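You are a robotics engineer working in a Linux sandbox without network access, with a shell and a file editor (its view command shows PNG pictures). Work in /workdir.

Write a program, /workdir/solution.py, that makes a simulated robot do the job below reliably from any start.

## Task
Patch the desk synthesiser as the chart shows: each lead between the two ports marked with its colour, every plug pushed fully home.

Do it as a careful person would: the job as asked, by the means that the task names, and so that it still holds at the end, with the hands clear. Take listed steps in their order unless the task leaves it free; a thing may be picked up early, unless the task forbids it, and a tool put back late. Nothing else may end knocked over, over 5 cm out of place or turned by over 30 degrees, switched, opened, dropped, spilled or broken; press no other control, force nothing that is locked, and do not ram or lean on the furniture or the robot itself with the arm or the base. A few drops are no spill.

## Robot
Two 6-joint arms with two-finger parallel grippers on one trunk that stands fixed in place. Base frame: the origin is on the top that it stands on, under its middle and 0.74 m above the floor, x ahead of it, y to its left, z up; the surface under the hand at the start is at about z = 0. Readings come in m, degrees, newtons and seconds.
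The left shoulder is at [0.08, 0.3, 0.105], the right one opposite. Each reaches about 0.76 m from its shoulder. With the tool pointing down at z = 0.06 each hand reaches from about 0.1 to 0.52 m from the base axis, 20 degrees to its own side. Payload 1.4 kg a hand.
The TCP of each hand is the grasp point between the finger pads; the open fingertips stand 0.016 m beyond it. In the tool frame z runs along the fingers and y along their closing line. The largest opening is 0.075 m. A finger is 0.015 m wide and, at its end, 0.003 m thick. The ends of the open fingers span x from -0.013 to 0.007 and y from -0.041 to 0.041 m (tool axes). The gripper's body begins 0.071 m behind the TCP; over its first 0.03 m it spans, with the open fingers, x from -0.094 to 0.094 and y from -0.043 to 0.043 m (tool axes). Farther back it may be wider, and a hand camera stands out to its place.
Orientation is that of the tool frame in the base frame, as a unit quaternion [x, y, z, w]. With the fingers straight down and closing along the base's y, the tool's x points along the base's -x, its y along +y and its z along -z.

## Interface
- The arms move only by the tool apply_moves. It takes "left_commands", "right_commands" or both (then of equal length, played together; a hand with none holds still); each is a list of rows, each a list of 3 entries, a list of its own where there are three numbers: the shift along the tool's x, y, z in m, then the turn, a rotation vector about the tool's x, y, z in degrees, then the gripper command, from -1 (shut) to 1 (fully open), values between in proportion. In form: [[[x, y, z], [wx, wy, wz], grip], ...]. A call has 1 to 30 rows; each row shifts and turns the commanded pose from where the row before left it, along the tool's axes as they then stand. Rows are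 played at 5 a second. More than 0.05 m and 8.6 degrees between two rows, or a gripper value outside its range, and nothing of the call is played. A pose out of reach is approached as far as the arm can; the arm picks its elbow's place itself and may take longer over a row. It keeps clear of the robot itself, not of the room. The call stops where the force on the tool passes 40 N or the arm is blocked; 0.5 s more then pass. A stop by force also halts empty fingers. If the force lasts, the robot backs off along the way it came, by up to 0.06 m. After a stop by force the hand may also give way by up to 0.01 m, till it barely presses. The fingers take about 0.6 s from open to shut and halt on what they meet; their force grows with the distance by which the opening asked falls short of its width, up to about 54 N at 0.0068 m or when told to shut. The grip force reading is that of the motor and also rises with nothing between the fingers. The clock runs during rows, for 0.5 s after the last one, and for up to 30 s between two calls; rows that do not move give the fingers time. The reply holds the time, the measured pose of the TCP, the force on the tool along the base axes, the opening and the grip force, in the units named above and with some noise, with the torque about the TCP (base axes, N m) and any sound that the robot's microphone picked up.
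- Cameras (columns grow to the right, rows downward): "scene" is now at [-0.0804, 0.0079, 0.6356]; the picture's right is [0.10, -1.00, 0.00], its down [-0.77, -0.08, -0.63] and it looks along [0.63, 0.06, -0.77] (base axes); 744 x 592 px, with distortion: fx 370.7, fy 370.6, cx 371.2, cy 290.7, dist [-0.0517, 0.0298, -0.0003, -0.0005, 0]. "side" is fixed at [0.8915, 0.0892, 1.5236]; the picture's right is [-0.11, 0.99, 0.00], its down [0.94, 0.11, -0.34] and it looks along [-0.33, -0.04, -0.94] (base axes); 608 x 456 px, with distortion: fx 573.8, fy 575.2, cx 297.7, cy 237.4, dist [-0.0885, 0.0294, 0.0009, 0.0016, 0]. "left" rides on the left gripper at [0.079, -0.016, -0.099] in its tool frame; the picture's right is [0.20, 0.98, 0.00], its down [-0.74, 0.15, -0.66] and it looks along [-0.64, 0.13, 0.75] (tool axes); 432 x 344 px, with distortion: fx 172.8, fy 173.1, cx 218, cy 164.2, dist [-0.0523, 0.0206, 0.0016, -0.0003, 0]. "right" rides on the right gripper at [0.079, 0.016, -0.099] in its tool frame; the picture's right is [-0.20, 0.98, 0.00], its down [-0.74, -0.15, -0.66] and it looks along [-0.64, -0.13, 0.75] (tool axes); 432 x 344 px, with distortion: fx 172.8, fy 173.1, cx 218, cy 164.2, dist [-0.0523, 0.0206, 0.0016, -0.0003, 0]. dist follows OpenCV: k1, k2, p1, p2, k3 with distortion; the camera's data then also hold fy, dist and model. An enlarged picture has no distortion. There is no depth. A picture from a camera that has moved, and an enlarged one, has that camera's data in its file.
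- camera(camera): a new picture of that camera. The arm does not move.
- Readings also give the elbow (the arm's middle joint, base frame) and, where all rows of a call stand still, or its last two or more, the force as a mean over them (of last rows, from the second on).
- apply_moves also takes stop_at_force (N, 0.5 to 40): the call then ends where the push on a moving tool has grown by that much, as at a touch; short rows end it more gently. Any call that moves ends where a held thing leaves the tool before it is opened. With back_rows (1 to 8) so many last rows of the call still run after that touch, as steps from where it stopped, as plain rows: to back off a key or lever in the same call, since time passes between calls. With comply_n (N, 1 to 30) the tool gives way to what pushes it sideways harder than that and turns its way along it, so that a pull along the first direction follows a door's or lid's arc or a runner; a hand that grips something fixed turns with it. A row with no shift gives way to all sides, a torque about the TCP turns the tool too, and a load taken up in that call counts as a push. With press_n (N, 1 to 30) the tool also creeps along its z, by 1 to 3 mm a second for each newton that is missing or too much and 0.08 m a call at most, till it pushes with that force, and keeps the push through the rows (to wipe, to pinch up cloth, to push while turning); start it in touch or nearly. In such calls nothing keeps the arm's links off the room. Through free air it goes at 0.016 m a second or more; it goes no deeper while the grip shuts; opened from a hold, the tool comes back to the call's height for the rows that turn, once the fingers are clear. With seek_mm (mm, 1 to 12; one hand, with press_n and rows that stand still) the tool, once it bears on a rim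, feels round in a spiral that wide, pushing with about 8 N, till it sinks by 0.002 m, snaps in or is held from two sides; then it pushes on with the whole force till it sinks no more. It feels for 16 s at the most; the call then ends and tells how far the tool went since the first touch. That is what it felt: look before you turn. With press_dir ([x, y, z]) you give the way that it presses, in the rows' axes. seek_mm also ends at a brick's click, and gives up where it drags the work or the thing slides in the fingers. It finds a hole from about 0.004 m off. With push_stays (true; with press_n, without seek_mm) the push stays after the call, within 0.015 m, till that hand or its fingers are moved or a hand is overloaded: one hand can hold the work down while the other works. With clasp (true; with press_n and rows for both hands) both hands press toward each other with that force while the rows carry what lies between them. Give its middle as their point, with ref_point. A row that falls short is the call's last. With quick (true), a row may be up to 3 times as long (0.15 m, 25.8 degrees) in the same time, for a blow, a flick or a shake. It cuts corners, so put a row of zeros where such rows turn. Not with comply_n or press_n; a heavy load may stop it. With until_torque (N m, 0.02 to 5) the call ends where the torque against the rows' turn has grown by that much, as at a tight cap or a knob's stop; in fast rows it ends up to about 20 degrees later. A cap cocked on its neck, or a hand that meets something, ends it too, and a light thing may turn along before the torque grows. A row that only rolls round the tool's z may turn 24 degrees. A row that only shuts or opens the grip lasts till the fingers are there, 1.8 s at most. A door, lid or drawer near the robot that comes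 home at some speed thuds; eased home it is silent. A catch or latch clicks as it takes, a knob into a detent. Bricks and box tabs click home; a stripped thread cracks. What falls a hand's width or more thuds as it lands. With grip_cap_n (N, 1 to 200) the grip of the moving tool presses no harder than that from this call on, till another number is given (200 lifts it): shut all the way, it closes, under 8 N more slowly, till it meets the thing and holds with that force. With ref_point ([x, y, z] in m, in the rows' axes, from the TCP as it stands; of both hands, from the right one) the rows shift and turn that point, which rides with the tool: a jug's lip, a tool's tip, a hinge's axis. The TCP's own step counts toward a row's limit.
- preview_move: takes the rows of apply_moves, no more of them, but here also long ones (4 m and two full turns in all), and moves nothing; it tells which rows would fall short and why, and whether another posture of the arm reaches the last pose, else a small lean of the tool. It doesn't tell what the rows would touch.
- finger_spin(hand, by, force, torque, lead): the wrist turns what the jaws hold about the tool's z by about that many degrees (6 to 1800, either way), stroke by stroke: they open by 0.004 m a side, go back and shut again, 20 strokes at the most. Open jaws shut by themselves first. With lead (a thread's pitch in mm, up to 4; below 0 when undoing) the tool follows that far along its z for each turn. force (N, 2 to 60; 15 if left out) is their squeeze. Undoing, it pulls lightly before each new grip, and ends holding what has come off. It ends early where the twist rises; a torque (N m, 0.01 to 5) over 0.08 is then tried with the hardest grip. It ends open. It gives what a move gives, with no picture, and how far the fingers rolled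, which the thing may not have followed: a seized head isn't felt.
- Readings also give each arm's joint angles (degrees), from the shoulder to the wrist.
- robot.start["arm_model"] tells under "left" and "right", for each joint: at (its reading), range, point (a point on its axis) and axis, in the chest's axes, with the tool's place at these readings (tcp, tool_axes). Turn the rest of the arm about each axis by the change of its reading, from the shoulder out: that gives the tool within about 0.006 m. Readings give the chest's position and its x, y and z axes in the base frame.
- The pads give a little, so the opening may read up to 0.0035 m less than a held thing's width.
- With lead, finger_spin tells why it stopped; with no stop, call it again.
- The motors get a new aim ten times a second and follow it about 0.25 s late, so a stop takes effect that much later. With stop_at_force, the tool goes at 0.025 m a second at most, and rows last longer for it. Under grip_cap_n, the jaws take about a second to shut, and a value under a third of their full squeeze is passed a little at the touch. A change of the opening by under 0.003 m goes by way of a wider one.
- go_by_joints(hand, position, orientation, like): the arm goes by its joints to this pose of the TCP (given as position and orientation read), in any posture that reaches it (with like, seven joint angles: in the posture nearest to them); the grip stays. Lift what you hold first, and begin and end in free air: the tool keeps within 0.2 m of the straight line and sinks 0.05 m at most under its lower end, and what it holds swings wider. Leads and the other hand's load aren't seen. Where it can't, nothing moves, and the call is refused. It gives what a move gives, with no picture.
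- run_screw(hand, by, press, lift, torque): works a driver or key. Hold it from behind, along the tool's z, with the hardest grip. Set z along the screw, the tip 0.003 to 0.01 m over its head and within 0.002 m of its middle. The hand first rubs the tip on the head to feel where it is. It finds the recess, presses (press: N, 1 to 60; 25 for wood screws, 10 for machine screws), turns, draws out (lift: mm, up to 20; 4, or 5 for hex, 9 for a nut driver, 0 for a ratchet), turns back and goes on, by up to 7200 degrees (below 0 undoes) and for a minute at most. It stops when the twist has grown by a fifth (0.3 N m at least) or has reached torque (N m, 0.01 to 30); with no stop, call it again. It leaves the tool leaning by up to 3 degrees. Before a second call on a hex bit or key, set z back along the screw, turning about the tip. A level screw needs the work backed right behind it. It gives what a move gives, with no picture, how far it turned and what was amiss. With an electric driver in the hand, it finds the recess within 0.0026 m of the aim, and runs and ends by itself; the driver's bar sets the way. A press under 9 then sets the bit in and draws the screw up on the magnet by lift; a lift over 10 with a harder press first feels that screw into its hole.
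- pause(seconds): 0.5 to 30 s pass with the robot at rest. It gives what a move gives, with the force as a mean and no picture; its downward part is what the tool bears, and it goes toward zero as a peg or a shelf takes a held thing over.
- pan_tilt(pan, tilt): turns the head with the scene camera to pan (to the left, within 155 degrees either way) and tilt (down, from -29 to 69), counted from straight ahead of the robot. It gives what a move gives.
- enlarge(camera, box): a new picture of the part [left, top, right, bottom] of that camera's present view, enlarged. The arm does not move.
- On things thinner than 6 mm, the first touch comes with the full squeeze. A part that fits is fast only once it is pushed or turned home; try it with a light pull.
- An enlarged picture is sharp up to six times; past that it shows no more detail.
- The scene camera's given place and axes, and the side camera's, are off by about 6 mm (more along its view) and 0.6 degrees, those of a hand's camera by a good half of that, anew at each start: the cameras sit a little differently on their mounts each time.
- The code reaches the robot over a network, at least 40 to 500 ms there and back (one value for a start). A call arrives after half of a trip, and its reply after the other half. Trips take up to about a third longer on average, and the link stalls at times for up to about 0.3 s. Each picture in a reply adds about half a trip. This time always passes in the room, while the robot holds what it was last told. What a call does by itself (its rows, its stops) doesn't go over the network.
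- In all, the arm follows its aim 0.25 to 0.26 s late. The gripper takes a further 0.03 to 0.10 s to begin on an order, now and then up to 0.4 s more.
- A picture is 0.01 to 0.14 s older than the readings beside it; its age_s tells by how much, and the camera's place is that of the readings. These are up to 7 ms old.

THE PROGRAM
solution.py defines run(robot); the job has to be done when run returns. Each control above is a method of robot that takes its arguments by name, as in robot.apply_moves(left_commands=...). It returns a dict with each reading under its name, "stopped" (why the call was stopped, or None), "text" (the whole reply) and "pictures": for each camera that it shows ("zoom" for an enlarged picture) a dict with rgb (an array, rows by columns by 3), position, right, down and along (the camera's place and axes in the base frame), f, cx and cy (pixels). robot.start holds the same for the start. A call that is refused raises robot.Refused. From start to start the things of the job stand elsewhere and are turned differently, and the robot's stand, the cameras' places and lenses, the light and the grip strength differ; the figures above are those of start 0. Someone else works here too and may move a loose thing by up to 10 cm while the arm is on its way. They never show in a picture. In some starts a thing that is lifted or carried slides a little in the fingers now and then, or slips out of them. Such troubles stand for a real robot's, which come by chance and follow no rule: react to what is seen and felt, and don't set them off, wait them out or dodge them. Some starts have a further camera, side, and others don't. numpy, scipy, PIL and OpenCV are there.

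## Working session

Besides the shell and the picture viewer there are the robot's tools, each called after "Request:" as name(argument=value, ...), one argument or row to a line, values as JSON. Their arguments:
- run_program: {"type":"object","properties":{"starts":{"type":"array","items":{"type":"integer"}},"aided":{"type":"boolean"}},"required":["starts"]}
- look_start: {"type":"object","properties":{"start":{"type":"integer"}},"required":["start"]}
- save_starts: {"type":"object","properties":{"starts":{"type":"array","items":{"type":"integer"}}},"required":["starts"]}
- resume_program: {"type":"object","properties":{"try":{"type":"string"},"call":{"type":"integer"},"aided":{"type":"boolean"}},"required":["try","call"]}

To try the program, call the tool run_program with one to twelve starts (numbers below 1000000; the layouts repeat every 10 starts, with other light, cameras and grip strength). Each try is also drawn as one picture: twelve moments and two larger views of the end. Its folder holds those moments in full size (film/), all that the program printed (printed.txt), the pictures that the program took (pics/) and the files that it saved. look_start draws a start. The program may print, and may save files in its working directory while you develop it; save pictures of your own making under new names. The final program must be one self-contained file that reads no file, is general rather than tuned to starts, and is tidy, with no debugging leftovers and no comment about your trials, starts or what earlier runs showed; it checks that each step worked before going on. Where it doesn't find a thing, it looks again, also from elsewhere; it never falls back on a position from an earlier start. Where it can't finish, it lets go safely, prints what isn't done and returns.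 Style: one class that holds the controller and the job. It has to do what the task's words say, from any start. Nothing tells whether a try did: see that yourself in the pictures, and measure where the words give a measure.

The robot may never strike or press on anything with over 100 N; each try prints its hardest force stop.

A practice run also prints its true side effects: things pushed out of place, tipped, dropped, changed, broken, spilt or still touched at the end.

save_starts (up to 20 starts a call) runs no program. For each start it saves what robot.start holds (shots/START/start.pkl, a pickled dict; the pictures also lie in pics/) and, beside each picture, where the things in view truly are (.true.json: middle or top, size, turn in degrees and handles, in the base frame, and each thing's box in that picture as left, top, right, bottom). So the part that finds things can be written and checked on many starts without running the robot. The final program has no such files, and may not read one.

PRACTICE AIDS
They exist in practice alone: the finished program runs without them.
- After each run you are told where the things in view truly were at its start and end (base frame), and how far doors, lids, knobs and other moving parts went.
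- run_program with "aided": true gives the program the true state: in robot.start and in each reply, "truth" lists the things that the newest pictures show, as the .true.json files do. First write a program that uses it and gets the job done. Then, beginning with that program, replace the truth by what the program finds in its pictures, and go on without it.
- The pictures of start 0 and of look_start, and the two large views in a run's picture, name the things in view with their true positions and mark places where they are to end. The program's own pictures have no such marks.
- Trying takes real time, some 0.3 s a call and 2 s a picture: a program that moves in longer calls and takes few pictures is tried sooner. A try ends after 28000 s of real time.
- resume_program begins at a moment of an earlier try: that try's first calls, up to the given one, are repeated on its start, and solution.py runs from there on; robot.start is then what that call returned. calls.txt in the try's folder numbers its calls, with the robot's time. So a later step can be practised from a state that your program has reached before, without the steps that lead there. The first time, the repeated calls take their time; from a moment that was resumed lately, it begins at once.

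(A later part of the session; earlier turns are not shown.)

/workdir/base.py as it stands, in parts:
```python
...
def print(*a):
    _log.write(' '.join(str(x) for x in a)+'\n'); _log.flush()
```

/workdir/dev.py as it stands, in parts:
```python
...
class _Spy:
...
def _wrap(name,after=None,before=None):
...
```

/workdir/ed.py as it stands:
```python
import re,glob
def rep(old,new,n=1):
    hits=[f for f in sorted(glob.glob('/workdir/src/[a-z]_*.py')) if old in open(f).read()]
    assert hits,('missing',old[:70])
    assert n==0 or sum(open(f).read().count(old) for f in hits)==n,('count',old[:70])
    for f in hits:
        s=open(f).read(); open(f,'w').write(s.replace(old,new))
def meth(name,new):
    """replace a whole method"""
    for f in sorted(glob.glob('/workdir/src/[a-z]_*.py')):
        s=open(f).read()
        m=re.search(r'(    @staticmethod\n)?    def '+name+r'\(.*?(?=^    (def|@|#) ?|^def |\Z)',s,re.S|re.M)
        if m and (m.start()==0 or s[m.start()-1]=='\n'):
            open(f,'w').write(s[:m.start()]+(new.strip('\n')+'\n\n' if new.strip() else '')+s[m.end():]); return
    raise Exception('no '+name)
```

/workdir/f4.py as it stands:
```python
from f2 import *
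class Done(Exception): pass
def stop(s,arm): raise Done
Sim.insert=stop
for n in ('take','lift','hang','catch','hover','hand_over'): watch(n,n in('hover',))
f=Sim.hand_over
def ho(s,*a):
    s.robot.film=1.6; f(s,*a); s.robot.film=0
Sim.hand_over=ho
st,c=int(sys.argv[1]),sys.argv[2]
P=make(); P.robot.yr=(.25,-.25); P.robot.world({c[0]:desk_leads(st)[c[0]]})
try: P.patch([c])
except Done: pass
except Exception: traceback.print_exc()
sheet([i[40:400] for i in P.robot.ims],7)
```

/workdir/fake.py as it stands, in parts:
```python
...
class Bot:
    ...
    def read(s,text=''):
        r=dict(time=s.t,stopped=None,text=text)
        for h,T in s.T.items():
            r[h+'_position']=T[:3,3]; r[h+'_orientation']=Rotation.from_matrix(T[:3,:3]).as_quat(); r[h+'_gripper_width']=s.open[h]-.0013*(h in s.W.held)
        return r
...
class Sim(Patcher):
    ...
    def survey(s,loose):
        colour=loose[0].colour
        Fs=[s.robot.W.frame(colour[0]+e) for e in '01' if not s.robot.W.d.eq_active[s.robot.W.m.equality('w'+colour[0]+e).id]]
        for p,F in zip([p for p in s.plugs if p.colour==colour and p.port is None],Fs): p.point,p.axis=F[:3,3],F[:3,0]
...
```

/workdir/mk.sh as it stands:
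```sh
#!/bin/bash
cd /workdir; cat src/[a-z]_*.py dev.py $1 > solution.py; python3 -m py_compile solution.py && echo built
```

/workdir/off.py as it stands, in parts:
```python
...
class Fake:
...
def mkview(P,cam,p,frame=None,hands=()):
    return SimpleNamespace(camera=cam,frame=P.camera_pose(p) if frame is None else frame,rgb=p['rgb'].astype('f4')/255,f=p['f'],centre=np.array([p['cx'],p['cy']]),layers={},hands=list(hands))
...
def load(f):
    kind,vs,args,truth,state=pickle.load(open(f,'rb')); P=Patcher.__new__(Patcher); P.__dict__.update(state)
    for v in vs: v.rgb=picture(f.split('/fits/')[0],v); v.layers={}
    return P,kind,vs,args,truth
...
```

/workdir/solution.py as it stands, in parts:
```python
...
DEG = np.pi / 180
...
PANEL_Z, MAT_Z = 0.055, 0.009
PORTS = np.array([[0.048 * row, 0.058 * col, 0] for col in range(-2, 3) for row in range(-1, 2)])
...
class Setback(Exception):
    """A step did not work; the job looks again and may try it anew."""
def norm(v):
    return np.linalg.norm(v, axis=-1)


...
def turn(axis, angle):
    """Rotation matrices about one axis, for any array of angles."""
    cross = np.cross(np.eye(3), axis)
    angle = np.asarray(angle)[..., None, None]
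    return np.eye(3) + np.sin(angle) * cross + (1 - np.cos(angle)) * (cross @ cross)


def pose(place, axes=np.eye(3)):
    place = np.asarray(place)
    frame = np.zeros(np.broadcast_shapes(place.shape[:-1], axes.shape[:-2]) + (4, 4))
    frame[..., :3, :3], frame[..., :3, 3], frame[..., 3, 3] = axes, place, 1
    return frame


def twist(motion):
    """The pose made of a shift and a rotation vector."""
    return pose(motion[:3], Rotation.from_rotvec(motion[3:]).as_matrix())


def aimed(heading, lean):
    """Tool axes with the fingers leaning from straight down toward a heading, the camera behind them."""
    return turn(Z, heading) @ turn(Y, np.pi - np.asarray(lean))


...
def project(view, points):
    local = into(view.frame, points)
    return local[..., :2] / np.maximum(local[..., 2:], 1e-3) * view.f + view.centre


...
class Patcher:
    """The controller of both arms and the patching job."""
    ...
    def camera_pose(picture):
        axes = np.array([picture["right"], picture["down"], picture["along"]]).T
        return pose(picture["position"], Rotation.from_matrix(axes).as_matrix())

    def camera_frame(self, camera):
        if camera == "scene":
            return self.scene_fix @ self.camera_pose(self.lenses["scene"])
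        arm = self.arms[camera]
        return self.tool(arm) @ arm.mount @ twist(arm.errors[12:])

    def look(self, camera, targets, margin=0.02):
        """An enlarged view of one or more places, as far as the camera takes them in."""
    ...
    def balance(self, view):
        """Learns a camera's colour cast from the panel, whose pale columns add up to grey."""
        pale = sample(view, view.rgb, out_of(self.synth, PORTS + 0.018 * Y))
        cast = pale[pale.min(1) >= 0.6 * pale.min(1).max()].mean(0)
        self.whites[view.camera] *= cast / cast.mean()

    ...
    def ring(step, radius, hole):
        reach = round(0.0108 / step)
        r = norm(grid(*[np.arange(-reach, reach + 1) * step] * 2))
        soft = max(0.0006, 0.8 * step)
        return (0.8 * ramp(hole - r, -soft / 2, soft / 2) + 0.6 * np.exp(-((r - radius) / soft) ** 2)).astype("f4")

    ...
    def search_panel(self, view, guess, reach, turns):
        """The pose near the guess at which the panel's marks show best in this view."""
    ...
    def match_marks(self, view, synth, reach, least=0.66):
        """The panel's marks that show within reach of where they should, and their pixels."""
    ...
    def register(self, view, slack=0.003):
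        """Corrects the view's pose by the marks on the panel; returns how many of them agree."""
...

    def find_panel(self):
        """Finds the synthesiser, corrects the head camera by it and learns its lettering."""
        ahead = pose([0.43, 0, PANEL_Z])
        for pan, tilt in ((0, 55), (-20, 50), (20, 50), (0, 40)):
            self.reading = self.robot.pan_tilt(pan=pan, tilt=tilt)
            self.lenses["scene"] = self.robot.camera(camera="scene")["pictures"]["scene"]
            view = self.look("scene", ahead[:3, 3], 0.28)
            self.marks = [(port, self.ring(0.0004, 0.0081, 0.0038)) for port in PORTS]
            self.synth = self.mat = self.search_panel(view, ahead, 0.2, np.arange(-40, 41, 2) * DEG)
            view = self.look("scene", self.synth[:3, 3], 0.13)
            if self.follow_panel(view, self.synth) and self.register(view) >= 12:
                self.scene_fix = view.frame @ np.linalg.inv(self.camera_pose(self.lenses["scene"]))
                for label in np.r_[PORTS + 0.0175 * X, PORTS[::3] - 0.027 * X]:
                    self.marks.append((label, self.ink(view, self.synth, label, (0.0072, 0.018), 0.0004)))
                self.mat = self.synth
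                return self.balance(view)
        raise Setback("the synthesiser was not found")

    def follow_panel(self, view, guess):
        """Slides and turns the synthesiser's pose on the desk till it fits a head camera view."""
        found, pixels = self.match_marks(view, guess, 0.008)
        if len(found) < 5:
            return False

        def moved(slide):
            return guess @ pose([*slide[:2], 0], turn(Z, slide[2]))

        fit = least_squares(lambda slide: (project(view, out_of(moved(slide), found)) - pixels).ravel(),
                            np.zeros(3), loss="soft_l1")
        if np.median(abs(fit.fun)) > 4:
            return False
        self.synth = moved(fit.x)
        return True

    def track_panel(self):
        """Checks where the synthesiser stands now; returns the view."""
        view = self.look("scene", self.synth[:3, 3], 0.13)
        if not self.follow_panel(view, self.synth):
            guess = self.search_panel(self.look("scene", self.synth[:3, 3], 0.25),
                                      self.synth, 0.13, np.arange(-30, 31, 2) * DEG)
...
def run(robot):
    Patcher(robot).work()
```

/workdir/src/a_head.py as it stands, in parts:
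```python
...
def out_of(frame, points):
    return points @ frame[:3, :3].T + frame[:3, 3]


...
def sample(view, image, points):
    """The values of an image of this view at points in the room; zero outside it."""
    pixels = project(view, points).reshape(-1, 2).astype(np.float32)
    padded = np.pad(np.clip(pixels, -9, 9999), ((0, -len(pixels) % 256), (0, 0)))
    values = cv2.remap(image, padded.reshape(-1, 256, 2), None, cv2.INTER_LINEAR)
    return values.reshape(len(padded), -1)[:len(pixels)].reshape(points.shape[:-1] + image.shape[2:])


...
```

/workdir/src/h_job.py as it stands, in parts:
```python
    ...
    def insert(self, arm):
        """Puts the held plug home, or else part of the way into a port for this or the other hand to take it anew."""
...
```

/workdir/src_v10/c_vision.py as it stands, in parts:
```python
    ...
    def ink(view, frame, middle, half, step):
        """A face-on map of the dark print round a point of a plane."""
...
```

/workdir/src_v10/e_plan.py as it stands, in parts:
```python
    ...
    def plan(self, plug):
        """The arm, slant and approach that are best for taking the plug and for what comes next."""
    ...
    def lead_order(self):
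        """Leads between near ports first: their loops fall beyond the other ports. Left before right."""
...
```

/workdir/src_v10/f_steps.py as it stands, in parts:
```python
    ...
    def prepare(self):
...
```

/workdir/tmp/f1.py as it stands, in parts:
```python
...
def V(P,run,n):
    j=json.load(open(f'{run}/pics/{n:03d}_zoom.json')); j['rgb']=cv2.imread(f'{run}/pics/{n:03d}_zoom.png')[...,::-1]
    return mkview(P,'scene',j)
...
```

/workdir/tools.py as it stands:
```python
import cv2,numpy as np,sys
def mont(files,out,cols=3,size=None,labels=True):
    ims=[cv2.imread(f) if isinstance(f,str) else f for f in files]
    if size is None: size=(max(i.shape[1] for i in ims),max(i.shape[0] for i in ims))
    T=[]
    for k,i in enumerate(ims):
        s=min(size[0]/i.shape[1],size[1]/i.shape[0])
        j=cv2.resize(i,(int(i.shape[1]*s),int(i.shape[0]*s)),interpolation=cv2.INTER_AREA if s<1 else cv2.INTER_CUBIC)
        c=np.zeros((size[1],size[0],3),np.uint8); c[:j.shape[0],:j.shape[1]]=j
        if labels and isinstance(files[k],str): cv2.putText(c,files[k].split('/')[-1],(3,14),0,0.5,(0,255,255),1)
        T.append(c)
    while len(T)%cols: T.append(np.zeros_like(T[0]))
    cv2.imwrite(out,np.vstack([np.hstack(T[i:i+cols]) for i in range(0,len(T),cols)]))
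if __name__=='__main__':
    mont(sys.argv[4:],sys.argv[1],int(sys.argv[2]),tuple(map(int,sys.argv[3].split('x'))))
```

```bash
cd /workdir; sed -n '/    def locate/,/def read_chart/p;/    def calibrate/,/def study_chart/p' solution.py; cat >> tmp/f1.py <<'E'
print('gauge')
def two(run,n):
    P=Patcher(f); ahead=pose([0.43,0,PANEL_Z])
    P.marks=[(port,P.ring(0.0004,0.0081,0.0038)) for port in PORTS]
    P.synth=P.search_panel(V(P,run,n),ahead,0.2,np.arange(-40,41,2)*DEG)
    v=V(P,run,n+1); given=v.frame; r=P.register(v,0.01)
    def err(s):
        e=np.linalg.inv(given)@pose([*s[:2],0],turn(Z,s[2]))@v.frame
        return np.r_[e[:3,3],Rotation.from_matrix(e[:3,:3]).as_rotvec()]
    s=least_squares(lambda s:err(s)/[.004,.004,.014,.007,.007,.007],np.zeros(3)).x
    S=pose([*s[:2],0],turn(Z,s[2]))@P.synth; k=int(run[14:])%10
    t={1:(.4555,.033),5:(.451,-.08)}.get(k,(.451,.02))
    print(run[14:],r,(1000*(S[:2,3]-t)).round(),'%.1f'%(S[1,0]/DEG),(err(s)*np.repeat([1000,1/DEG],3)).round(1))
two('runs/041_start7069',15)
for r in sorted(glob.glob('runs/04[01]_*')): two(r,3)
E
python3 tmp/f1.py | sed -n '/gauge/,$p'
```

```text
    def locate(self, arm, view):
        """Corrects a hand's view by the panel, and the arm's errors too if far off; says whether it could."""
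        if self.register(view) >= 4 or self.learn_errors(arm, view, 6):
            return True
        view.frame = self.camera_frame(arm.hand)
        return self.register(view) >= 4

    def learn_errors(self, arm, view, least):
        """If so many marks show in a hand's view, refits the arm's errors to its pose and the earlier ones."""
        if self.register(view, 0.012) < 4 or self.register(view) < least:
            return False
        arm.sightings.append((self.joints(arm), view.frame))
        joints, frames = map(np.array, zip(*arm.sightings))
        spread = np.repeat([DEG, 3 * DEG, 0.6 * DEG, 0.012, 0.004, 0.003, 0.004, 0.3 * DEG], [3, 3, 3, 2, 1, 2, 1, 3])
        probes = np.array([[0, 0, 0.04, 1], [0.06, 0, 0.16, 1], [-0.06, 0, 0.16, 1], [0, -0.08, 0.16, 1]]).T

        def misses(errors):
            cameras = self.true_pose(arm, joints, errors * spread) @ arm.mount @ twist((errors * spread)[12:])
            return np.r_[((cameras - frames) @ probes)[:, :3].ravel() / 0.0007, errors]

        arm.errors = least_squares(misses, arm.errors / spread, loss="soft_l1", f_scale=2).x * spread
        return True

    def read_chart(self, view):
    def calibrate(self, arm):
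        """Looks at the panel from unlike postures to learn where the hand truly is."""
        options, visited = np.zeros((0, 6)), [self.joints(arm)]
        for _ in range(5):
            joints, eyes, share = self.viewpoints(arm, out_of(self.synth, PORTS))
            easy = (joints[:, 2] > 40 * DEG) & (joints[:, 3] < 72 * DEG)
            options = np.r_[options, joints[easy & (share > 0.85) & (norm(eyes) < 0.33) & (unit(eyes)[:, 2] > 0.45)]]
            if len(options) > 15:
                break
        while len(arm.sightings) < 7:
            if len(visited) > 14 or not len(options):
                raise Setback(f"the {arm.hand} hand's camera does not make out the panel")
            visited.append(options[np.argmax(norm((options[:, None] - visited) * [2, 2, 1, 1, 1, 1]).min(1))])
            self.travel(arm, visited[-1])
            view = self.look(arm.hand, out_of(self.synth, PORTS), 0.03)
            if len(arm.sightings) < 4:
                seen = self.search_panel(view, self.synth, 0.05, np.arange(-8, 9, 2) * DEG)
                view.frame = self.synth @ np.linalg.inv(seen) @ view.frame
            if self.learn_errors(arm, view, 10):
                self.balance(view)

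    def study_chart(self):
gauge
7069 15 [ 6. -3.] -0.1 [ 0.   1.4 14.  -1.3 -0.1  0.2]
1484 15 [-5. -4.] -0.4 [ 0.  -0.5 -9.1 -0.3 -0.1  0.1]
20771 15 [-1. -2.] -0.1 [-0.  -0.2 -3.7  0.1  0.4 -0.3]
25062 15 [ 3. -7.] -0.8 [ 0.  -0.1 -1.3 -0.4 -0.1  0.1]
3876 15 [1. 5.] 0.2 [-0.   0.4  7.2  0.  -0.1  0.1]
4120 15 [0. 0.] -0.2 [-0.  -0.  -0.5 -0.3 -0.2  0.2]
512347 15 [-1.  5.] 0.6 [-0.  -0.1 -2.6 -0.  -0.2  0.2]
64837 15 [-7. 15.] 0.6 [-0.  -0.5 -8.  -0.1 -0.1  0. ]
66205 11 [  7. -11.] -0.6 [ 0.   1.1 19.   0.3 -0.   0. ]
730459 15 [-4.  1.] -0.1 [ 0.   0.1  1.5  0.1  0.2 -0.1]
7731 15 [ 2. -7.] -0.2 [-0.   0.   0.2 -0.4 -0.3  0.2]
8098 15 [-4. -3.] -0.4 [ -0.   -0.9 -15.   -0.1   0.3  -0.2]
90313 15 [-5. -2.] -0.3 [-0.   0.7 12.8  0.2  0.9 -0.7]
14407 15 [-2. -4.] -0.5 [ 0.  -0.4 -7.4 -0.5  0.6 -0.4]
240877 15 [-3. -4.] -0.2 [-0.  -0.3 -4.7 -0.3 -0.2  0.1]
27784 15 [-1.  7.] 0.3 [ 0.   0.   0.2 -0.1 -0.1  0.1]
3010 15 [-11.   6.] 0.1 [  0.   -1.2 -20.5  -0.1   0.1  -0. ]
355 12 [-6. -0.] 0.2 [-0.   0.2  2.8  0.3  0.1 -0.1]
48211 15 [7. 4.] 0.1 [-0.   0.3  5.4 -0.4  0.5 -0.3]
56119 15 [3. 6.] 0.0 [-0.  -0.  -0.6 -0.1  0.5 -0.3]
610343 15 [1. 2.] 0.0 [ 0.   0.5  9.2 -0.8  0.5 -0.3]
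7069 12 [ 6. 56.] -0.0 [ 0.   0.7 12.8 -1.3 -0.2  0.1]
81296 15 [  4. -12.] -0.6 [ 0.   0.3  5.7 -0.2 -0.1  0. ]
902638 15 [ 2. -3.] -0.4 [ 0.  -0.3 -4.6  0.5  0.  -0. ]
9152 15 [8. 3.] 0.3 [ 0.  -0.5 -8.9 -0.4  0.3 -0.2]
```

```bash
cd /workdir; cat > tmp/f2.py <<'E'
import sys; sys.path.insert(0,'/workdir')
from off import *
f=Fake(0); f.Refused=KeyError
def V(P,run,n):
    j=json.load(open(f'{run}/pics/{n:03d}_zoom.json')); j['rgb']=cv2.imread(f'{run}/pics/{n:03d}_zoom.png')[...,::-1]
    return mkview(P,'scene',j)
for run in sorted(glob.glob('runs/04[01]_*')):
    n=15 if '7069' in run else 3
    P=Patcher(f); ahead=pose([0.43,0,PANEL_Z])
    P.marks=[(port,P.ring(0.0004,0.0081,0.0038)) for port in PORTS]
    w=V(P,run,n); P.synth=P.search_panel(w,ahead,0.2,np.arange(-40,41,2)*DEG)
    beside=PORTS[[4,7,10],None]+np.r_[PORTS+0.018*Y,PORTS-0.018*Y]
    pale=sample(w,w.rgb,out_of(P.synth,beside)).mean((1,2))
    v=V(P,run,n+1); P.register(v,0.01); c=[]
    for m,p in P.marks:
        c.append(cv2.matchTemplate(P.ink(v,P.synth,m,np.array(p.shape)//2*0.0004+0.002,0.0004),p,cv2.TM_CCOEFF_NORMED).max())
    print(run[14:].ljust(7),(100*np.array(c)).round().astype(int),(pale/pale.max()).round(2))
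E
python3 tmp/f2.py; python3 tools.py tmp/o.png 3 500x400 runs/040_start66205/pics/004_zoom.png runs/041_start355/pics/004_zoom.png runs/040_start66205/pics/003_zoom.png
```

```text
1484    [93 90 90 96 96 96 96 97 97 96 97 97 96 97 97] [0.9  1.   0.87]
20771   [93 91 92 96 96 96 96 97 96 97 97 97 96 97 97] [0.9  1.   0.87]
25062   [95 93 94 96 97 97 96 97 97 97 97 97 96 97 96] [0.9  1.   0.87]
3876    [91 85 87 96 96 97 96 97 97 97 97 97 96 97 97] [0.89 1.   0.87]
4120    [90 82 85 96 97 97 97 97 97 97 97 97 97 97 97] [0.9  1.   0.87]
512347  [90 82 83 95 96 96 96 97 97 96 97 97 96 97 97] [0.89 1.   0.88]
64837   [94 93 93 96 96 97 96 97 97 96 97 97 96 97 97] [0.89 1.   0.87]
66205   [88 44 41 86 51 57 95 96 96 96 97 97 96 97 97] [0.87 1.   0.89]
730459  [90 83 84 95 96 96 96 97 97 96 97 97 96 97 97] [0.91 1.   0.87]
7731    [93 91 93 96 97 97 97 97 97 97 97 97 97 97 97] [0.89 1.   0.86]
8098    [93 88 88 96 96 97 97 97 97 97 97 97 96 97 97] [0.9  1.   0.87]
90313   [93 90 90 96 96 97 96 97 97 97 97 97 96 97 97] [0.88 1.   0.88]
14407   [94 91 92 96 96 97 97 97 97 97 97 97 97 97 97] [0.89 1.   0.88]
240877  [93 90 90 96 96 97 96 97 97 96 97 97 96 97 97] [0.88 1.   0.87]
27784   [88 82 83 95 96 96 96 97 97 96 97 97 96 97 97] [0.89 1.   0.87]
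3010    [94 92 91 96 96 97 97 97 97 96 97 97 96 97 97] [0.89 1.   0.87]
355     [90 58 35 89 67 60 95 96 96 96 97 97 96 97 97] [0.88 1.   0.89]
48211   [93 93 94 96 97 97 97 97 97 97 97 97 97 97 97] [0.91 1.   0.87]
56119   [95 94 94 96 97 97 97 97 97 96 97 97 96 97 97] [0.9  1.   0.87]
610343  [93 88 90 96 97 97 97 97 97 97 97 97 96 97 97] [0.88 1.   0.88]
7069    [96 94 93 96 97 97 97 97 97 97 97 97 97 97 97] [0.86 1.   0.87]
81296   [92 87 88 96 96 97 96 97 97 96 97 97 96 97 97] [0.91 1.   0.87]
902638  [94 92 92 96 97 97 97 97 97 97 97 97 96 97 97] [0.89 1.   0.86]
9152    [92 89 91 96 96 97 97 97 97 96 97 97 96 97 97] [0.89 1.   0.87]
```

View /workdir/tmp/o.png

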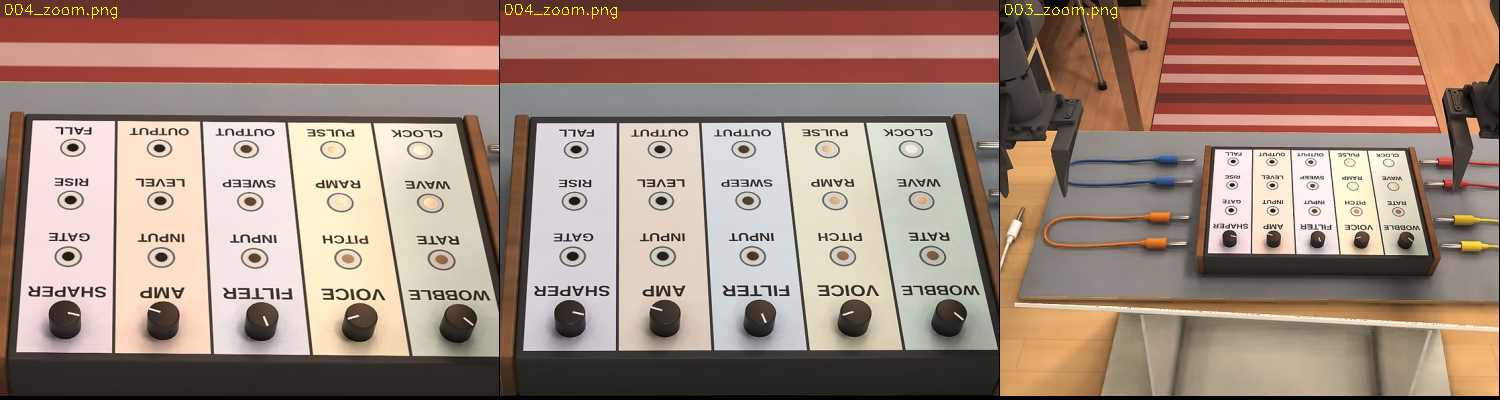

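```bash
cd /workdir; cat > tmp/p12.py <<'E'
import sys; sys.path.insert(0,'/workdir')
from ed import *
meth('find_panel','''
    def find_panel(self):
        """Finds the synthesiser, corrects the head camera by it and learns its lettering.

        Glare may hide the holes of an outer column, so the pale panel beside them tells which column is which.
        """
        ahead, columns = pose([0.43, 0, PANEL_Z]), PORTS[1::3]
        beside = columns[:, None] + np.r_[PORTS + 0.018 * Y, PORTS - 0.018 * Y]
        self.marks = [(port, self.ring(0.0004, 0.0081, 0.0038)) for port in PORTS]
        for pan, tilt in ((0, 55), (-20, 50), (20, 50), (0, 40)):
            self.reading = self.robot.pan_tilt(pan=pan, tilt=tilt)
            self.lenses["scene"] = self.robot.camera(camera="scene")["pictures"]["scene"]
            view = self.look("scene", ahead[:3, 3], 0.28)
            guess = self.search_panel(view, ahead, 0.2, np.arange(-40, 41, 2) * DEG)
            paleness = sample(view, view.rgb, out_of(guess, beside)).mean((1, 2))
            self.synth = self.mat = guess @ pose(columns[paleness.argmax()])
            view = self.look("scene", self.synth[:3, 3], 0.13)
            self.register(view, 0.01)
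            found = self.match_marks(view, self.synth, 0.001)[0]
            if len(found) >= 8 and len(set(found[:, 0])) == 3:
                self.correct_head(view)
                for label in np.r_[PORTS + 0.0175 * X, PORTS[::3] - 0.027 * X]:
                    self.marks.append((label, self.ink(view, self.synth, label, (0.0072, 0.018), 0.0004)))
                return self.balance(view)
        raise Setback("the synthesiser was not found")

    def correct_head(self, view):
        """Slides the synthesiser and a view fitted to it, till the head camera is nearest to its given pose."""
        given = np.linalg.inv(self.camera_pose(self.lenses["scene"]))

        def errors(slide):
            error = given @ slid(slide) @ view.frame
            return np.r_[error[:3, 3] / [0.004, 0.004, 0.014], Rotation.from_matrix(error[:3, :3]).as_rotvec() / 0.007]

        change = slid(least_squares(errors, np.zeros(3)).x)
        self.synth = self.mat = change @ self.synth
        view.frame = change @ view.frame
        self.scene_fix = view.frame @ given
''')
rep('''def aimed(heading, lean):''','''def slid(slide):
    """The pose made of a shift in x and y and a turn about z."""
    return pose([*slide[:2], 0], turn(Z, slide[2]))


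def aimed(heading, lean):''')
rep('''
        def moved(slide):
            return guess @ pose([*slide[:2], 0], turn(Z, slide[2]))

        fit = least_squares(lambda slide: (project(view, out_of(moved(slide), found)) - pixels).ravel(),''','''        fit = least_squares(lambda slide: (project(view, out_of(guess @ slid(slide), found)) - pixels).ravel(),''')
rep('self.synth = moved(fit.x)','self.synth = guess @ slid(fit.x)')
E
python3 tmp/p12.py && cat src/[a-z]_*.py > solution.py && python3 -m py_compile solution.py; awk 'length>120' solution.py; sed -n '/def follow_panel/,/def track_panel/p' solution.py
cat > tmp/f3.py <<'E'
import sys; sys.path.insert(0,'/workdir')
from off import *
from multiprocessing import Pool
cv2.setNumThreads(1)
def job(run):
    rng=np.random.default_rng(int(run[14:])); out=[]; rel0=None
    for k in range(13):
        f=Fake(0); f.Refused=KeyError; P=Patcher(f)
        E=twist((k>0)*rng.uniform(-1,1,6)*[.012,.012,.035,1.5*DEG,1.5*DEG,1.5*DEG]); ns=iter([3,4])
        def pic(n):
            j=json.load(open(f'{run}/pics/{n:03d}_zoom.json')); j['rgb']=cv2.imread(f'{run}/pics/{n:03d}_zoom.png')[...,::-1]
            T=P.camera_pose(j)@E; j.update(position=T[:3,3],right=T[:3,0],down=T[:3,1],along=T[:3,2]); return j
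        f.pan_tilt=lambda **k:f.start; f.camera=lambda **k:{'pictures':{'scene':pic(3)}}
        P.look=lambda *a: mkview(P,'scene',pic(next(ns)))
        try: P.find_panel()
        except StopIteration: out.append('FAIL(%.0f)'%(E[2,3]*1000)); continue
        rel=np.linalg.inv(P.synth)@P.camera_frame('scene')
        if rel0 is None: rel0=rel; out.append(str(P.synth[:2,3].round(3)))
        else: out.append('%.1f'%(1000*norm((rel-rel0)[:3,3])))
    return run[14:].ljust(7)+' '.join(out)
with Pool(4) as p: print('\n'.join(p.map(job,sorted(glob.glob('runs/04[01]_*')))))
E
time python3 tmp/f3.py
```

```text
    def follow_panel(self, view, guess):
        """Slides and turns the synthesiser's pose on the desk till it fits a head camera view."""
        found, pixels = self.match_marks(view, guess, 0.008)
        if len(found) < 5:
            return False
        fit = least_squares(lambda slide: (project(view, out_of(guess @ slid(slide), found)) - pixels).ravel(),
                            np.zeros(3), loss="soft_l1")
        if np.median(abs(fit.fun)) > 4:
            return False
        self.synth = guess @ slid(fit.x)
        return True

    def track_panel(self):
1484   [0.446 0.016] 0.4 0.2 0.4 0.2 0.2 0.3 0.3 0.3 0.3 0.1 0.3 0.3
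20771  [0.455 0.031] 0.2 0.2 0.3 0.1 0.2 0.2 0.2 0.1 0.3 0.2 0.2 0.1
25062  [0.454 0.013] 0.4 0.1 0.4 0.4 0.4 0.2 0.3 0.0 0.1 0.4 0.1 0.1
3876   [0.452 0.025] 0.3 0.2 0.2 0.2 0.2 0.2 0.2 0.3 0.3 0.3 FAIL(-32) 0.2
4120   [0.451 0.02 ] 0.3 0.1 0.2 0.1 0.3 0.3 0.3 0.3 0.1 0.3 0.2 0.3
512347 [0.45  0.025] 0.3 0.3 0.3 0.3 0.3 0.1 0.3 0.3 0.3 0.3 0.1 0.2
64837  [0.444 0.035] 0.3 0.3 0.3 0.1 0.2 0.1 0.4 0.4 0.4 FAIL(27) 0.2 0.4
66205  [ 0.458 -0.091] 0.6 0.6 0.6 0.2 0.3 0.2 0.1 0.4 0.2 0.3 0.2 0.2
730459 [0.447 0.021] 0.2 0.3 0.1 0.2 0.2 0.2 0.1 0.1 0.1 0.3 0.2 0.2
7731   [0.457 0.026] 0.1 0.3 0.1 0.3 0.1 0.3 0.3 0.3 FAIL(-33) 0.1 0.3 0.4
8098   [0.447 0.017] 0.2 0.3 0.2 0.2 0.2 0.2 0.1 0.3 0.1 0.2 58.3 0.2
90313  [0.446 0.018] 0.2 0.2 58.0 0.2 0.2 0.2 0.1 0.1 0.2 0.2 0.2 0.2
14407  [0.449 0.016] 0.1 0.4 0.1 0.1 0.0 0.1 0.1 0.1 0.0 0.4 0.0 0.2
240877 [0.448 0.016] 0.3 0.4 0.1 0.3 0.3 0.2 0.3 0.1 0.1 0.4 FAIL(-34) 0.2
27784  [0.45  0.027] 0.2 0.2 0.3 0.2 0.3 0.2 0.2 0.3 0.2 0.2 0.2 0.2
3010   [0.44  0.026] 0.3 0.3 0.3 0.2 0.3 0.2 58.1 0.3 0.3 0.2 0.2 0.3
355    [ 0.445 -0.08 ] 0.3 0.4 0.6 0.2 0.5 0.2 0.2 0.1 0.4 0.5 0.4 0.5
48211  [0.463 0.037] 0.0 0.4 0.1 0.1 0.2 0.1 FAIL(-17) 0.1 0.3 0.3 0.1 0.4
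56119  [0.454 0.026] 0.2 0.1 0.2 0.1 0.1 0.3 0.1 0.0 0.2 0.2 0.1 0.1
610343 [0.452 0.022] 0.0 0.4 0.0 0.0 0.0 0.3 0.3 0.2 0.0 0.1 0.1 0.0
7069   [0.457 0.018] FAIL(4) FAIL(-34) 0.2 0.2 0.2 0.1 0.2 FAIL(8) 0.2 0.1 0.2 0.3
81296  [0.455 0.008] 0.1 0.3 0.3 0.1 0.1 0.2 0.4 0.3 0.1 0.3 0.3 0.1
902638 [0.453 0.017] 0.4 0.1 0.3 0.3 0.3 0.3 0.2 0.1 0.3 0.2 0.3 0.1
9152   [0.459 0.023] 0.1 0.1 0.3 0.2 0.1 0.3 0.3 0.1 0.3 0.3 0.1 0.3
real	2m53.382s
user	5m23.:00s
sys	0m13.694s
```

```bash
cd /workdir; cat > tmp/p13.py <<'E'
import sys; sys.path.insert(0,'/workdir')
from ed import *
meth('find_panel','''
    def find_panel(self):
        """Finds the synthesiser, corrects the head camera by it and learns its lettering.

        The head may sit higher or lower than given, which makes the panel look smaller or larger.
        Glare may hide the holes of an outer column, so the pale panel beside them tells which column is which.
        """
        ahead, columns = pose([0.43, 0, PANEL_Z]), PORTS[1::3]
        beside = columns[:, None] + np.r_[PORTS + 0.018 * Y, PORTS - 0.018 * Y]
        self.marks = [(port, self.ring(0.0004, 0.0081, 0.0038)) for port in PORTS]
        for (pan, tilt), higher in itertools.product(((0, 55), (-20, 50), (20, 50), (0, 40)), (0, -0.025, 0.025)):
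            self.reading = self.robot.pan_tilt(pan=pan, tilt=tilt)
            self.lenses["scene"] = self.robot.camera(camera="scene")["pictures"]["scene"]
            self.scene_fix = pose(higher * Z)
            view = self.look("scene", ahead[:3, 3], 0.28)
            self.synth = self.search_panel(view, ahead, 0.2, np.arange(-40, 41, 2) * DEG)
            self.correct_head(view)
            paleness = sample(view, view.rgb, out_of(self.synth, beside)).mean((1, 2))
            self.synth = self.synth @ pose(columns[paleness.argmax()])
            view = self.look("scene", self.synth[:3, 3], 0.13)
            self.correct_head(view)
            found = self.match_marks(view, self.synth, 0.001)[0]
            if len(found) >= 8 and len(set(found[:, 0])) == 3:
                for label in np.r_[PORTS + 0.0175 * X, PORTS[::3] - 0.027 * X]:
                    self.marks.append((label, self.ink(view, self.synth, label, (0.0072, 0.018), 0.0004)))
                return self.balance(view)
        raise Setback("the synthesiser was not found")
''')
meth('correct_head','''
    def correct_head(self, view):
        """Fits the head camera to the panel, then slides both till the camera is nearest to its given pose."""
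        def errors(slide):
            error = given @ slid(slide) @ view.frame
            return np.r_[error[:3, 3] / [0.004, 0.004, 0.014], Rotation.from_matrix(error[:3, :3]).as_rotvec() / 0.007]

        self.register(view, 0.01)
        given = np.linalg.inv(self.camera_pose(self.lenses["scene"]))
        change = slid(least_squares(errors, np.zeros(3)).x)
        self.synth = self.mat = change @ self.synth
        view.frame = change @ view.frame
        self.scene_fix = view.frame @ given
''')
E
python3 tmp/p13.py && cat src/[a-z]_*.py > solution.py && python3 -m py_compile solution.py; awk 'length>120' solution.py
python3 - <<'E'
s=open('/workdir/tmp/f3.py').read()
s=s.replace("ns=iter([3,4])","ns=iter([3,4]*3)").replace("P.look=lambda *a: mkview(P,'scene',pic(next(ns)))","P.look=lambda *a: mkview(P,'scene',pic(next(ns)),P.camera_frame('scene'))").replace("out.append('%.1f'%(1000*norm((rel-rel0)[:3,3])))","out.append('%.1f'%(1000*norm((rel-rel0)[:3,3]))+'*'*(2-len(list(ns))//2))")
open('/workdir/tmp/f3.py','w').write(s)
E
python3 tmp/f3.py
```

```text
1484   [0.446 0.016] 0.0 0.0 0.0 0.1 0.0 0.0 0.0 0.0 0.0 0.0 0.0 0.0
20771  [0.455 0.031] 0.0 0.0 0.0 0.0 0.0 0.0 0.0 0.0 0.0 0.0 0.0 0.0
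25062  [0.454 0.013] 0.0 0.0 0.0 0.0 0.0 0.0 0.0 0.0 0.0 0.0 0.0 0.0
3876   [0.452 0.025] 0.0 0.0 0.0 0.0 0.0 0.0 0.0 0.0 0.0 0.0 0.0* 0.0
4120   [0.451 0.02 ] 0.0 0.0 0.0 0.0 0.0 0.0 0.0 0.0 0.0 0.0 0.0 0.0
512347 [0.45  0.025] 0.0 0.0 0.0 0.0 0.0 0.0 0.0 0.0 0.0 0.0 0.0 0.0
64837  [0.444 0.035] 0.0 0.0 0.0 0.0 0.0 0.0 0.0 0.0 0.0 0.0** 0.0 0.1
66205  [ 0.458 -0.091] 0.1 0.1 0.1 0.0 0.0 0.0 0.0 0.1 0.0 0.0 0.0 0.0
730459 [0.448 0.021] 0.0 0.0 0.0 0.0 0.0 0.0 0.0 0.0 0.0 0.0 0.0 0.0
7731   [0.457 0.026] 0.0 0.0 0.0 0.1 0.0 0.0 0.0 0.0 0.0* 0.0 0.0 0.0
8098   [0.447 0.017] 0.0 0.0 0.0 0.0 0.0 0.0 0.0 0.0 0.0 0.0 58.2 0.0
90313  [0.446 0.018] 0.0 0.0 57.9 0.0 0.0 0.0 0.0 0.0 0.0 0.0 0.0 0.0
14407  [0.449 0.016] 0.0 0.1 0.0 0.0 0.0 0.0 0.0 0.0 0.0 0.1 0.0 0.0
240877 [0.448 0.016] 0.0 0.0 0.0 0.0 0.0 0.0 0.0 0.0 0.0 0.0 0.0* 0.0
27784  [0.45  0.027] 0.0 0.0 0.0 0.0 0.0 0.0 0.0 0.0 0.0 0.0 0.0 0.0
3010   [0.44  0.026] 0.1 0.1 0.0 0.0 0.0 0.0 58.0 0.0 0.1 0.0 0.0 0.0
355    [ 0.445 -0.08 ] 0.0 0.0 0.1 0.0 0.1 0.0 0.0 0.0 0.1 0.1 0.1 0.1
48211  [0.462 0.037] 0.0 0.0 0.0 0.0 0.0 0.0 0.0* 0.0 0.0 0.0 0.0 0.0
56119  [0.454 0.026] 0.0 0.0 0.0 0.0 0.0 0.0 0.0 0.0 0.0 0.0 0.0 0.0
610343 [0.452 0.022] 0.0 0.0 0.0 0.0 0.0 0.0 0.0 0.0 0.0 0.0 0.0 0.0
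7069   [0.456 0.018] 0.0* 0.1* 0.0 0.0 0.0 0.0 0.0 0.0* 0.0 0.0 0.0 0.0
81296  [0.455 0.008] 0.0 0.0 0.0 0.0 0.0 0.0 0.0 0.0 0.0 0.0 0.0 0.0
902638 [0.453 0.017] 0.0 0.0 0.0 0.0 0.0 0.0 0.0 0.0 0.0 0.0 0.0 0.0
9152   [0.459 0.023] 0.0 0.0 0.0 0.0 0.0 0.1 0.0 0.0 0.0 0.0 0.0 0.0
```

```bash
cd /workdir; python3 - <<'E'
s=open('/workdir/tmp/f3.py').read()
s=s[:s.index('with Pool')].replace("        def pic(n):","        if k!={8098:11,90313:3,3010:7}[int(run[14:])]: continue\n        def pic(n):")+'''
r0=Patcher.register
def reg(self,v,*a):
    r=r0(self,v,*a); print('reg',r,(np.linalg.inv(self.synth)@v.frame)[:3,3], sample(v,v.rgb,out_of(self.synth,PORTS[1::3,None]+np.r_[PORTS+.018*Y,PORTS-.018*Y])).mean((1,2))); return r
Patcher.register=reg
for r in ('040_start8098','040_start90313','041_start3010'): print(job('runs/'+r))
'''
open('/workdir/tmp/f4.py','w').write(s)
E
python3 tmp/f4.py
```

```text
reg 6 [-0.5374 -0.1991  0.5903] [0.7379 0.6193 0.5024 0.3596 0.1913]
reg 12 [-0.5392 -0.0796  0.5877] [0.7057 0.8284 0.6923 0.5229 0.356 ]
8098   [0.436 0.092]
reg 6 [-0.5254  0.1493  0.5621] [0.2925 0.4292 0.5093 0.6164 0.7196]
reg 12 [-0.524   0.0371  0.5639] [0.3346 0.4855 0.6318 0.7467 0.6228]
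90313  [ 0.444 -0.043]
reg 6 [-0.533  -0.2003  0.5951] [0.6324 0.531  0.4251 0.3012 0.1567]
reg 12 [-0.5348 -0.0834  0.592 ] [0.5956 0.7029 0.5855 0.4421 0.3004]
3010   [0.448 0.069]
```

```bash
cd /workdir; python3 - <<'E'
import sys; sys.path.insert(0,'/workdir')
from ed import *
rep("pose([0.43, 0, PANEL_Z]), PORTS[1::3]","pose([0.43, 0, PANEL_Z]), np.outer(range(-4, 5), PORTS[3] - PORTS[0])")
E
cat src/[a-z]_*.py > solution.py; python3 -m py_compile solution.py; awk 'length>120' solution.py; python3 tmp/f3.py > tmp/f3.txt; grep -c . tmp/f3.txt; grep -E "FAIL| [1-9][0-9]*\.[0-9]" tmp/f3.txt; echo checked; cp solution.py solution_v12.txt; rm -rf src_v12; cp -r src src_v12
python3 - <<'E'
import glob,itertools,cv2,sys
sys.path.insert(0,'/workdir'); import tools
ims=[]
for r in sorted(glob.glob('runs/041_*')):
    if '7069' in r: continue
    c=[l.split() for l in open(r+'/calls.txt')]
    b=[len(g) for g in (list(g) for k,g in itertools.groupby(c,key=lambda l:l[3]) if k=='enlarge') if len(g)>=11]
    print(r[14:],b,end='; ')
    fs=sorted(glob.glob(r+'/pics/*zoom.png'),key=lambda f:int(f.split('/')[-1].split('_')[0]))
    im=cv2.resize(cv2.imread(fs[-13]),(390,310),interpolation=3); cv2.putText(im,r[14:],(2,14),0,.5,(0,255,255)); ims.append(im)
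tools.mont(ims,'tmp/o.png',4)
E
df -h . | tail -1
```

```text
24
checked
14407 [15]; 240877 [15]; 27784 [15]; 3010 [14]; 355 [15]; 48211 [15]; 56119 [15]; 610343 [15]; 81296 [15]; 902638 [15]; 9152 [14]; /dev/vda        252G   34G   49G  41% /
```

View /workdir/tmp/o.png

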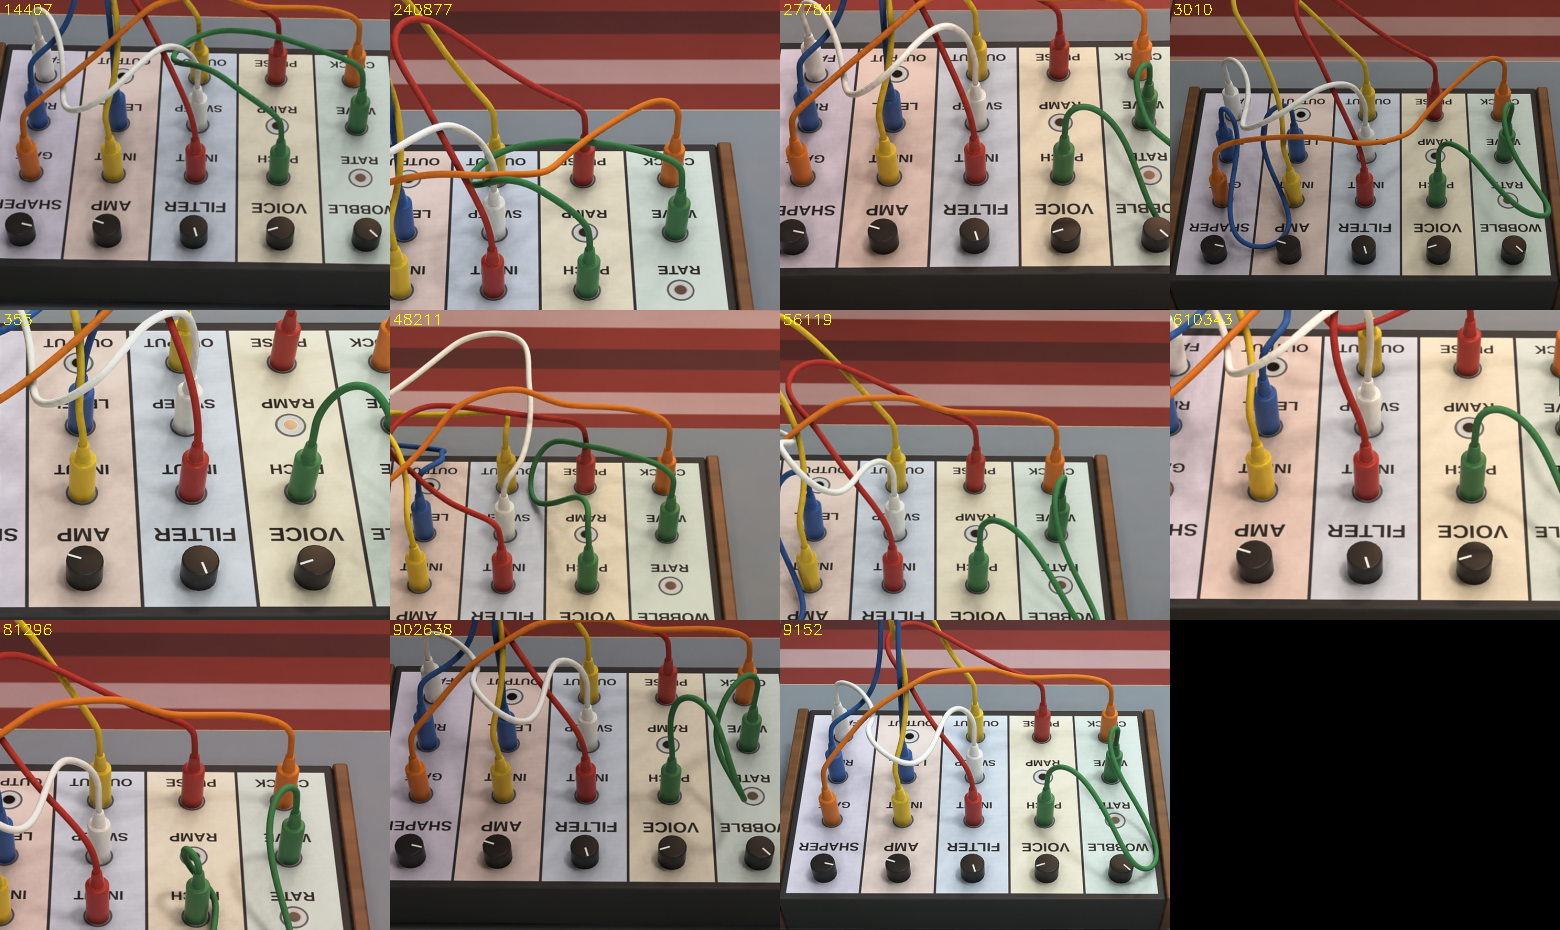

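```bash
cd /workdir; cat > x2.py <<'E'
def run(robot):
  P=Patcher(_Spy(robot)); n={}
  try:
    for k in ('find_panel','calibrate','study_chart'):
        _wrap(k,lambda self,r,*a,k=k: n.setdefault(k,[]).append(self.robot.n))
    P.prepare()
    found=[]
    for c in P.lead_order():
        ends=[p for p in P.plugs if p.colour==c]; P.survey(ends)
        found.append(c[0]+''.join('-' if p.point is None else '+' if np.isfinite(P.plan(p).cost) else 'o' for p in ends))
    print('OK',list(n.values()),P.synth[:2,3].round(3),[(1000*a.errors[9:12]).round() for a in P.arms.values()],[sorted(v) for v in P.wanted.values()],*found)
  except Exception: print(n,_tb.format_exc()[-300:])
E
./mk.sh x2.py
```

```text
built
```

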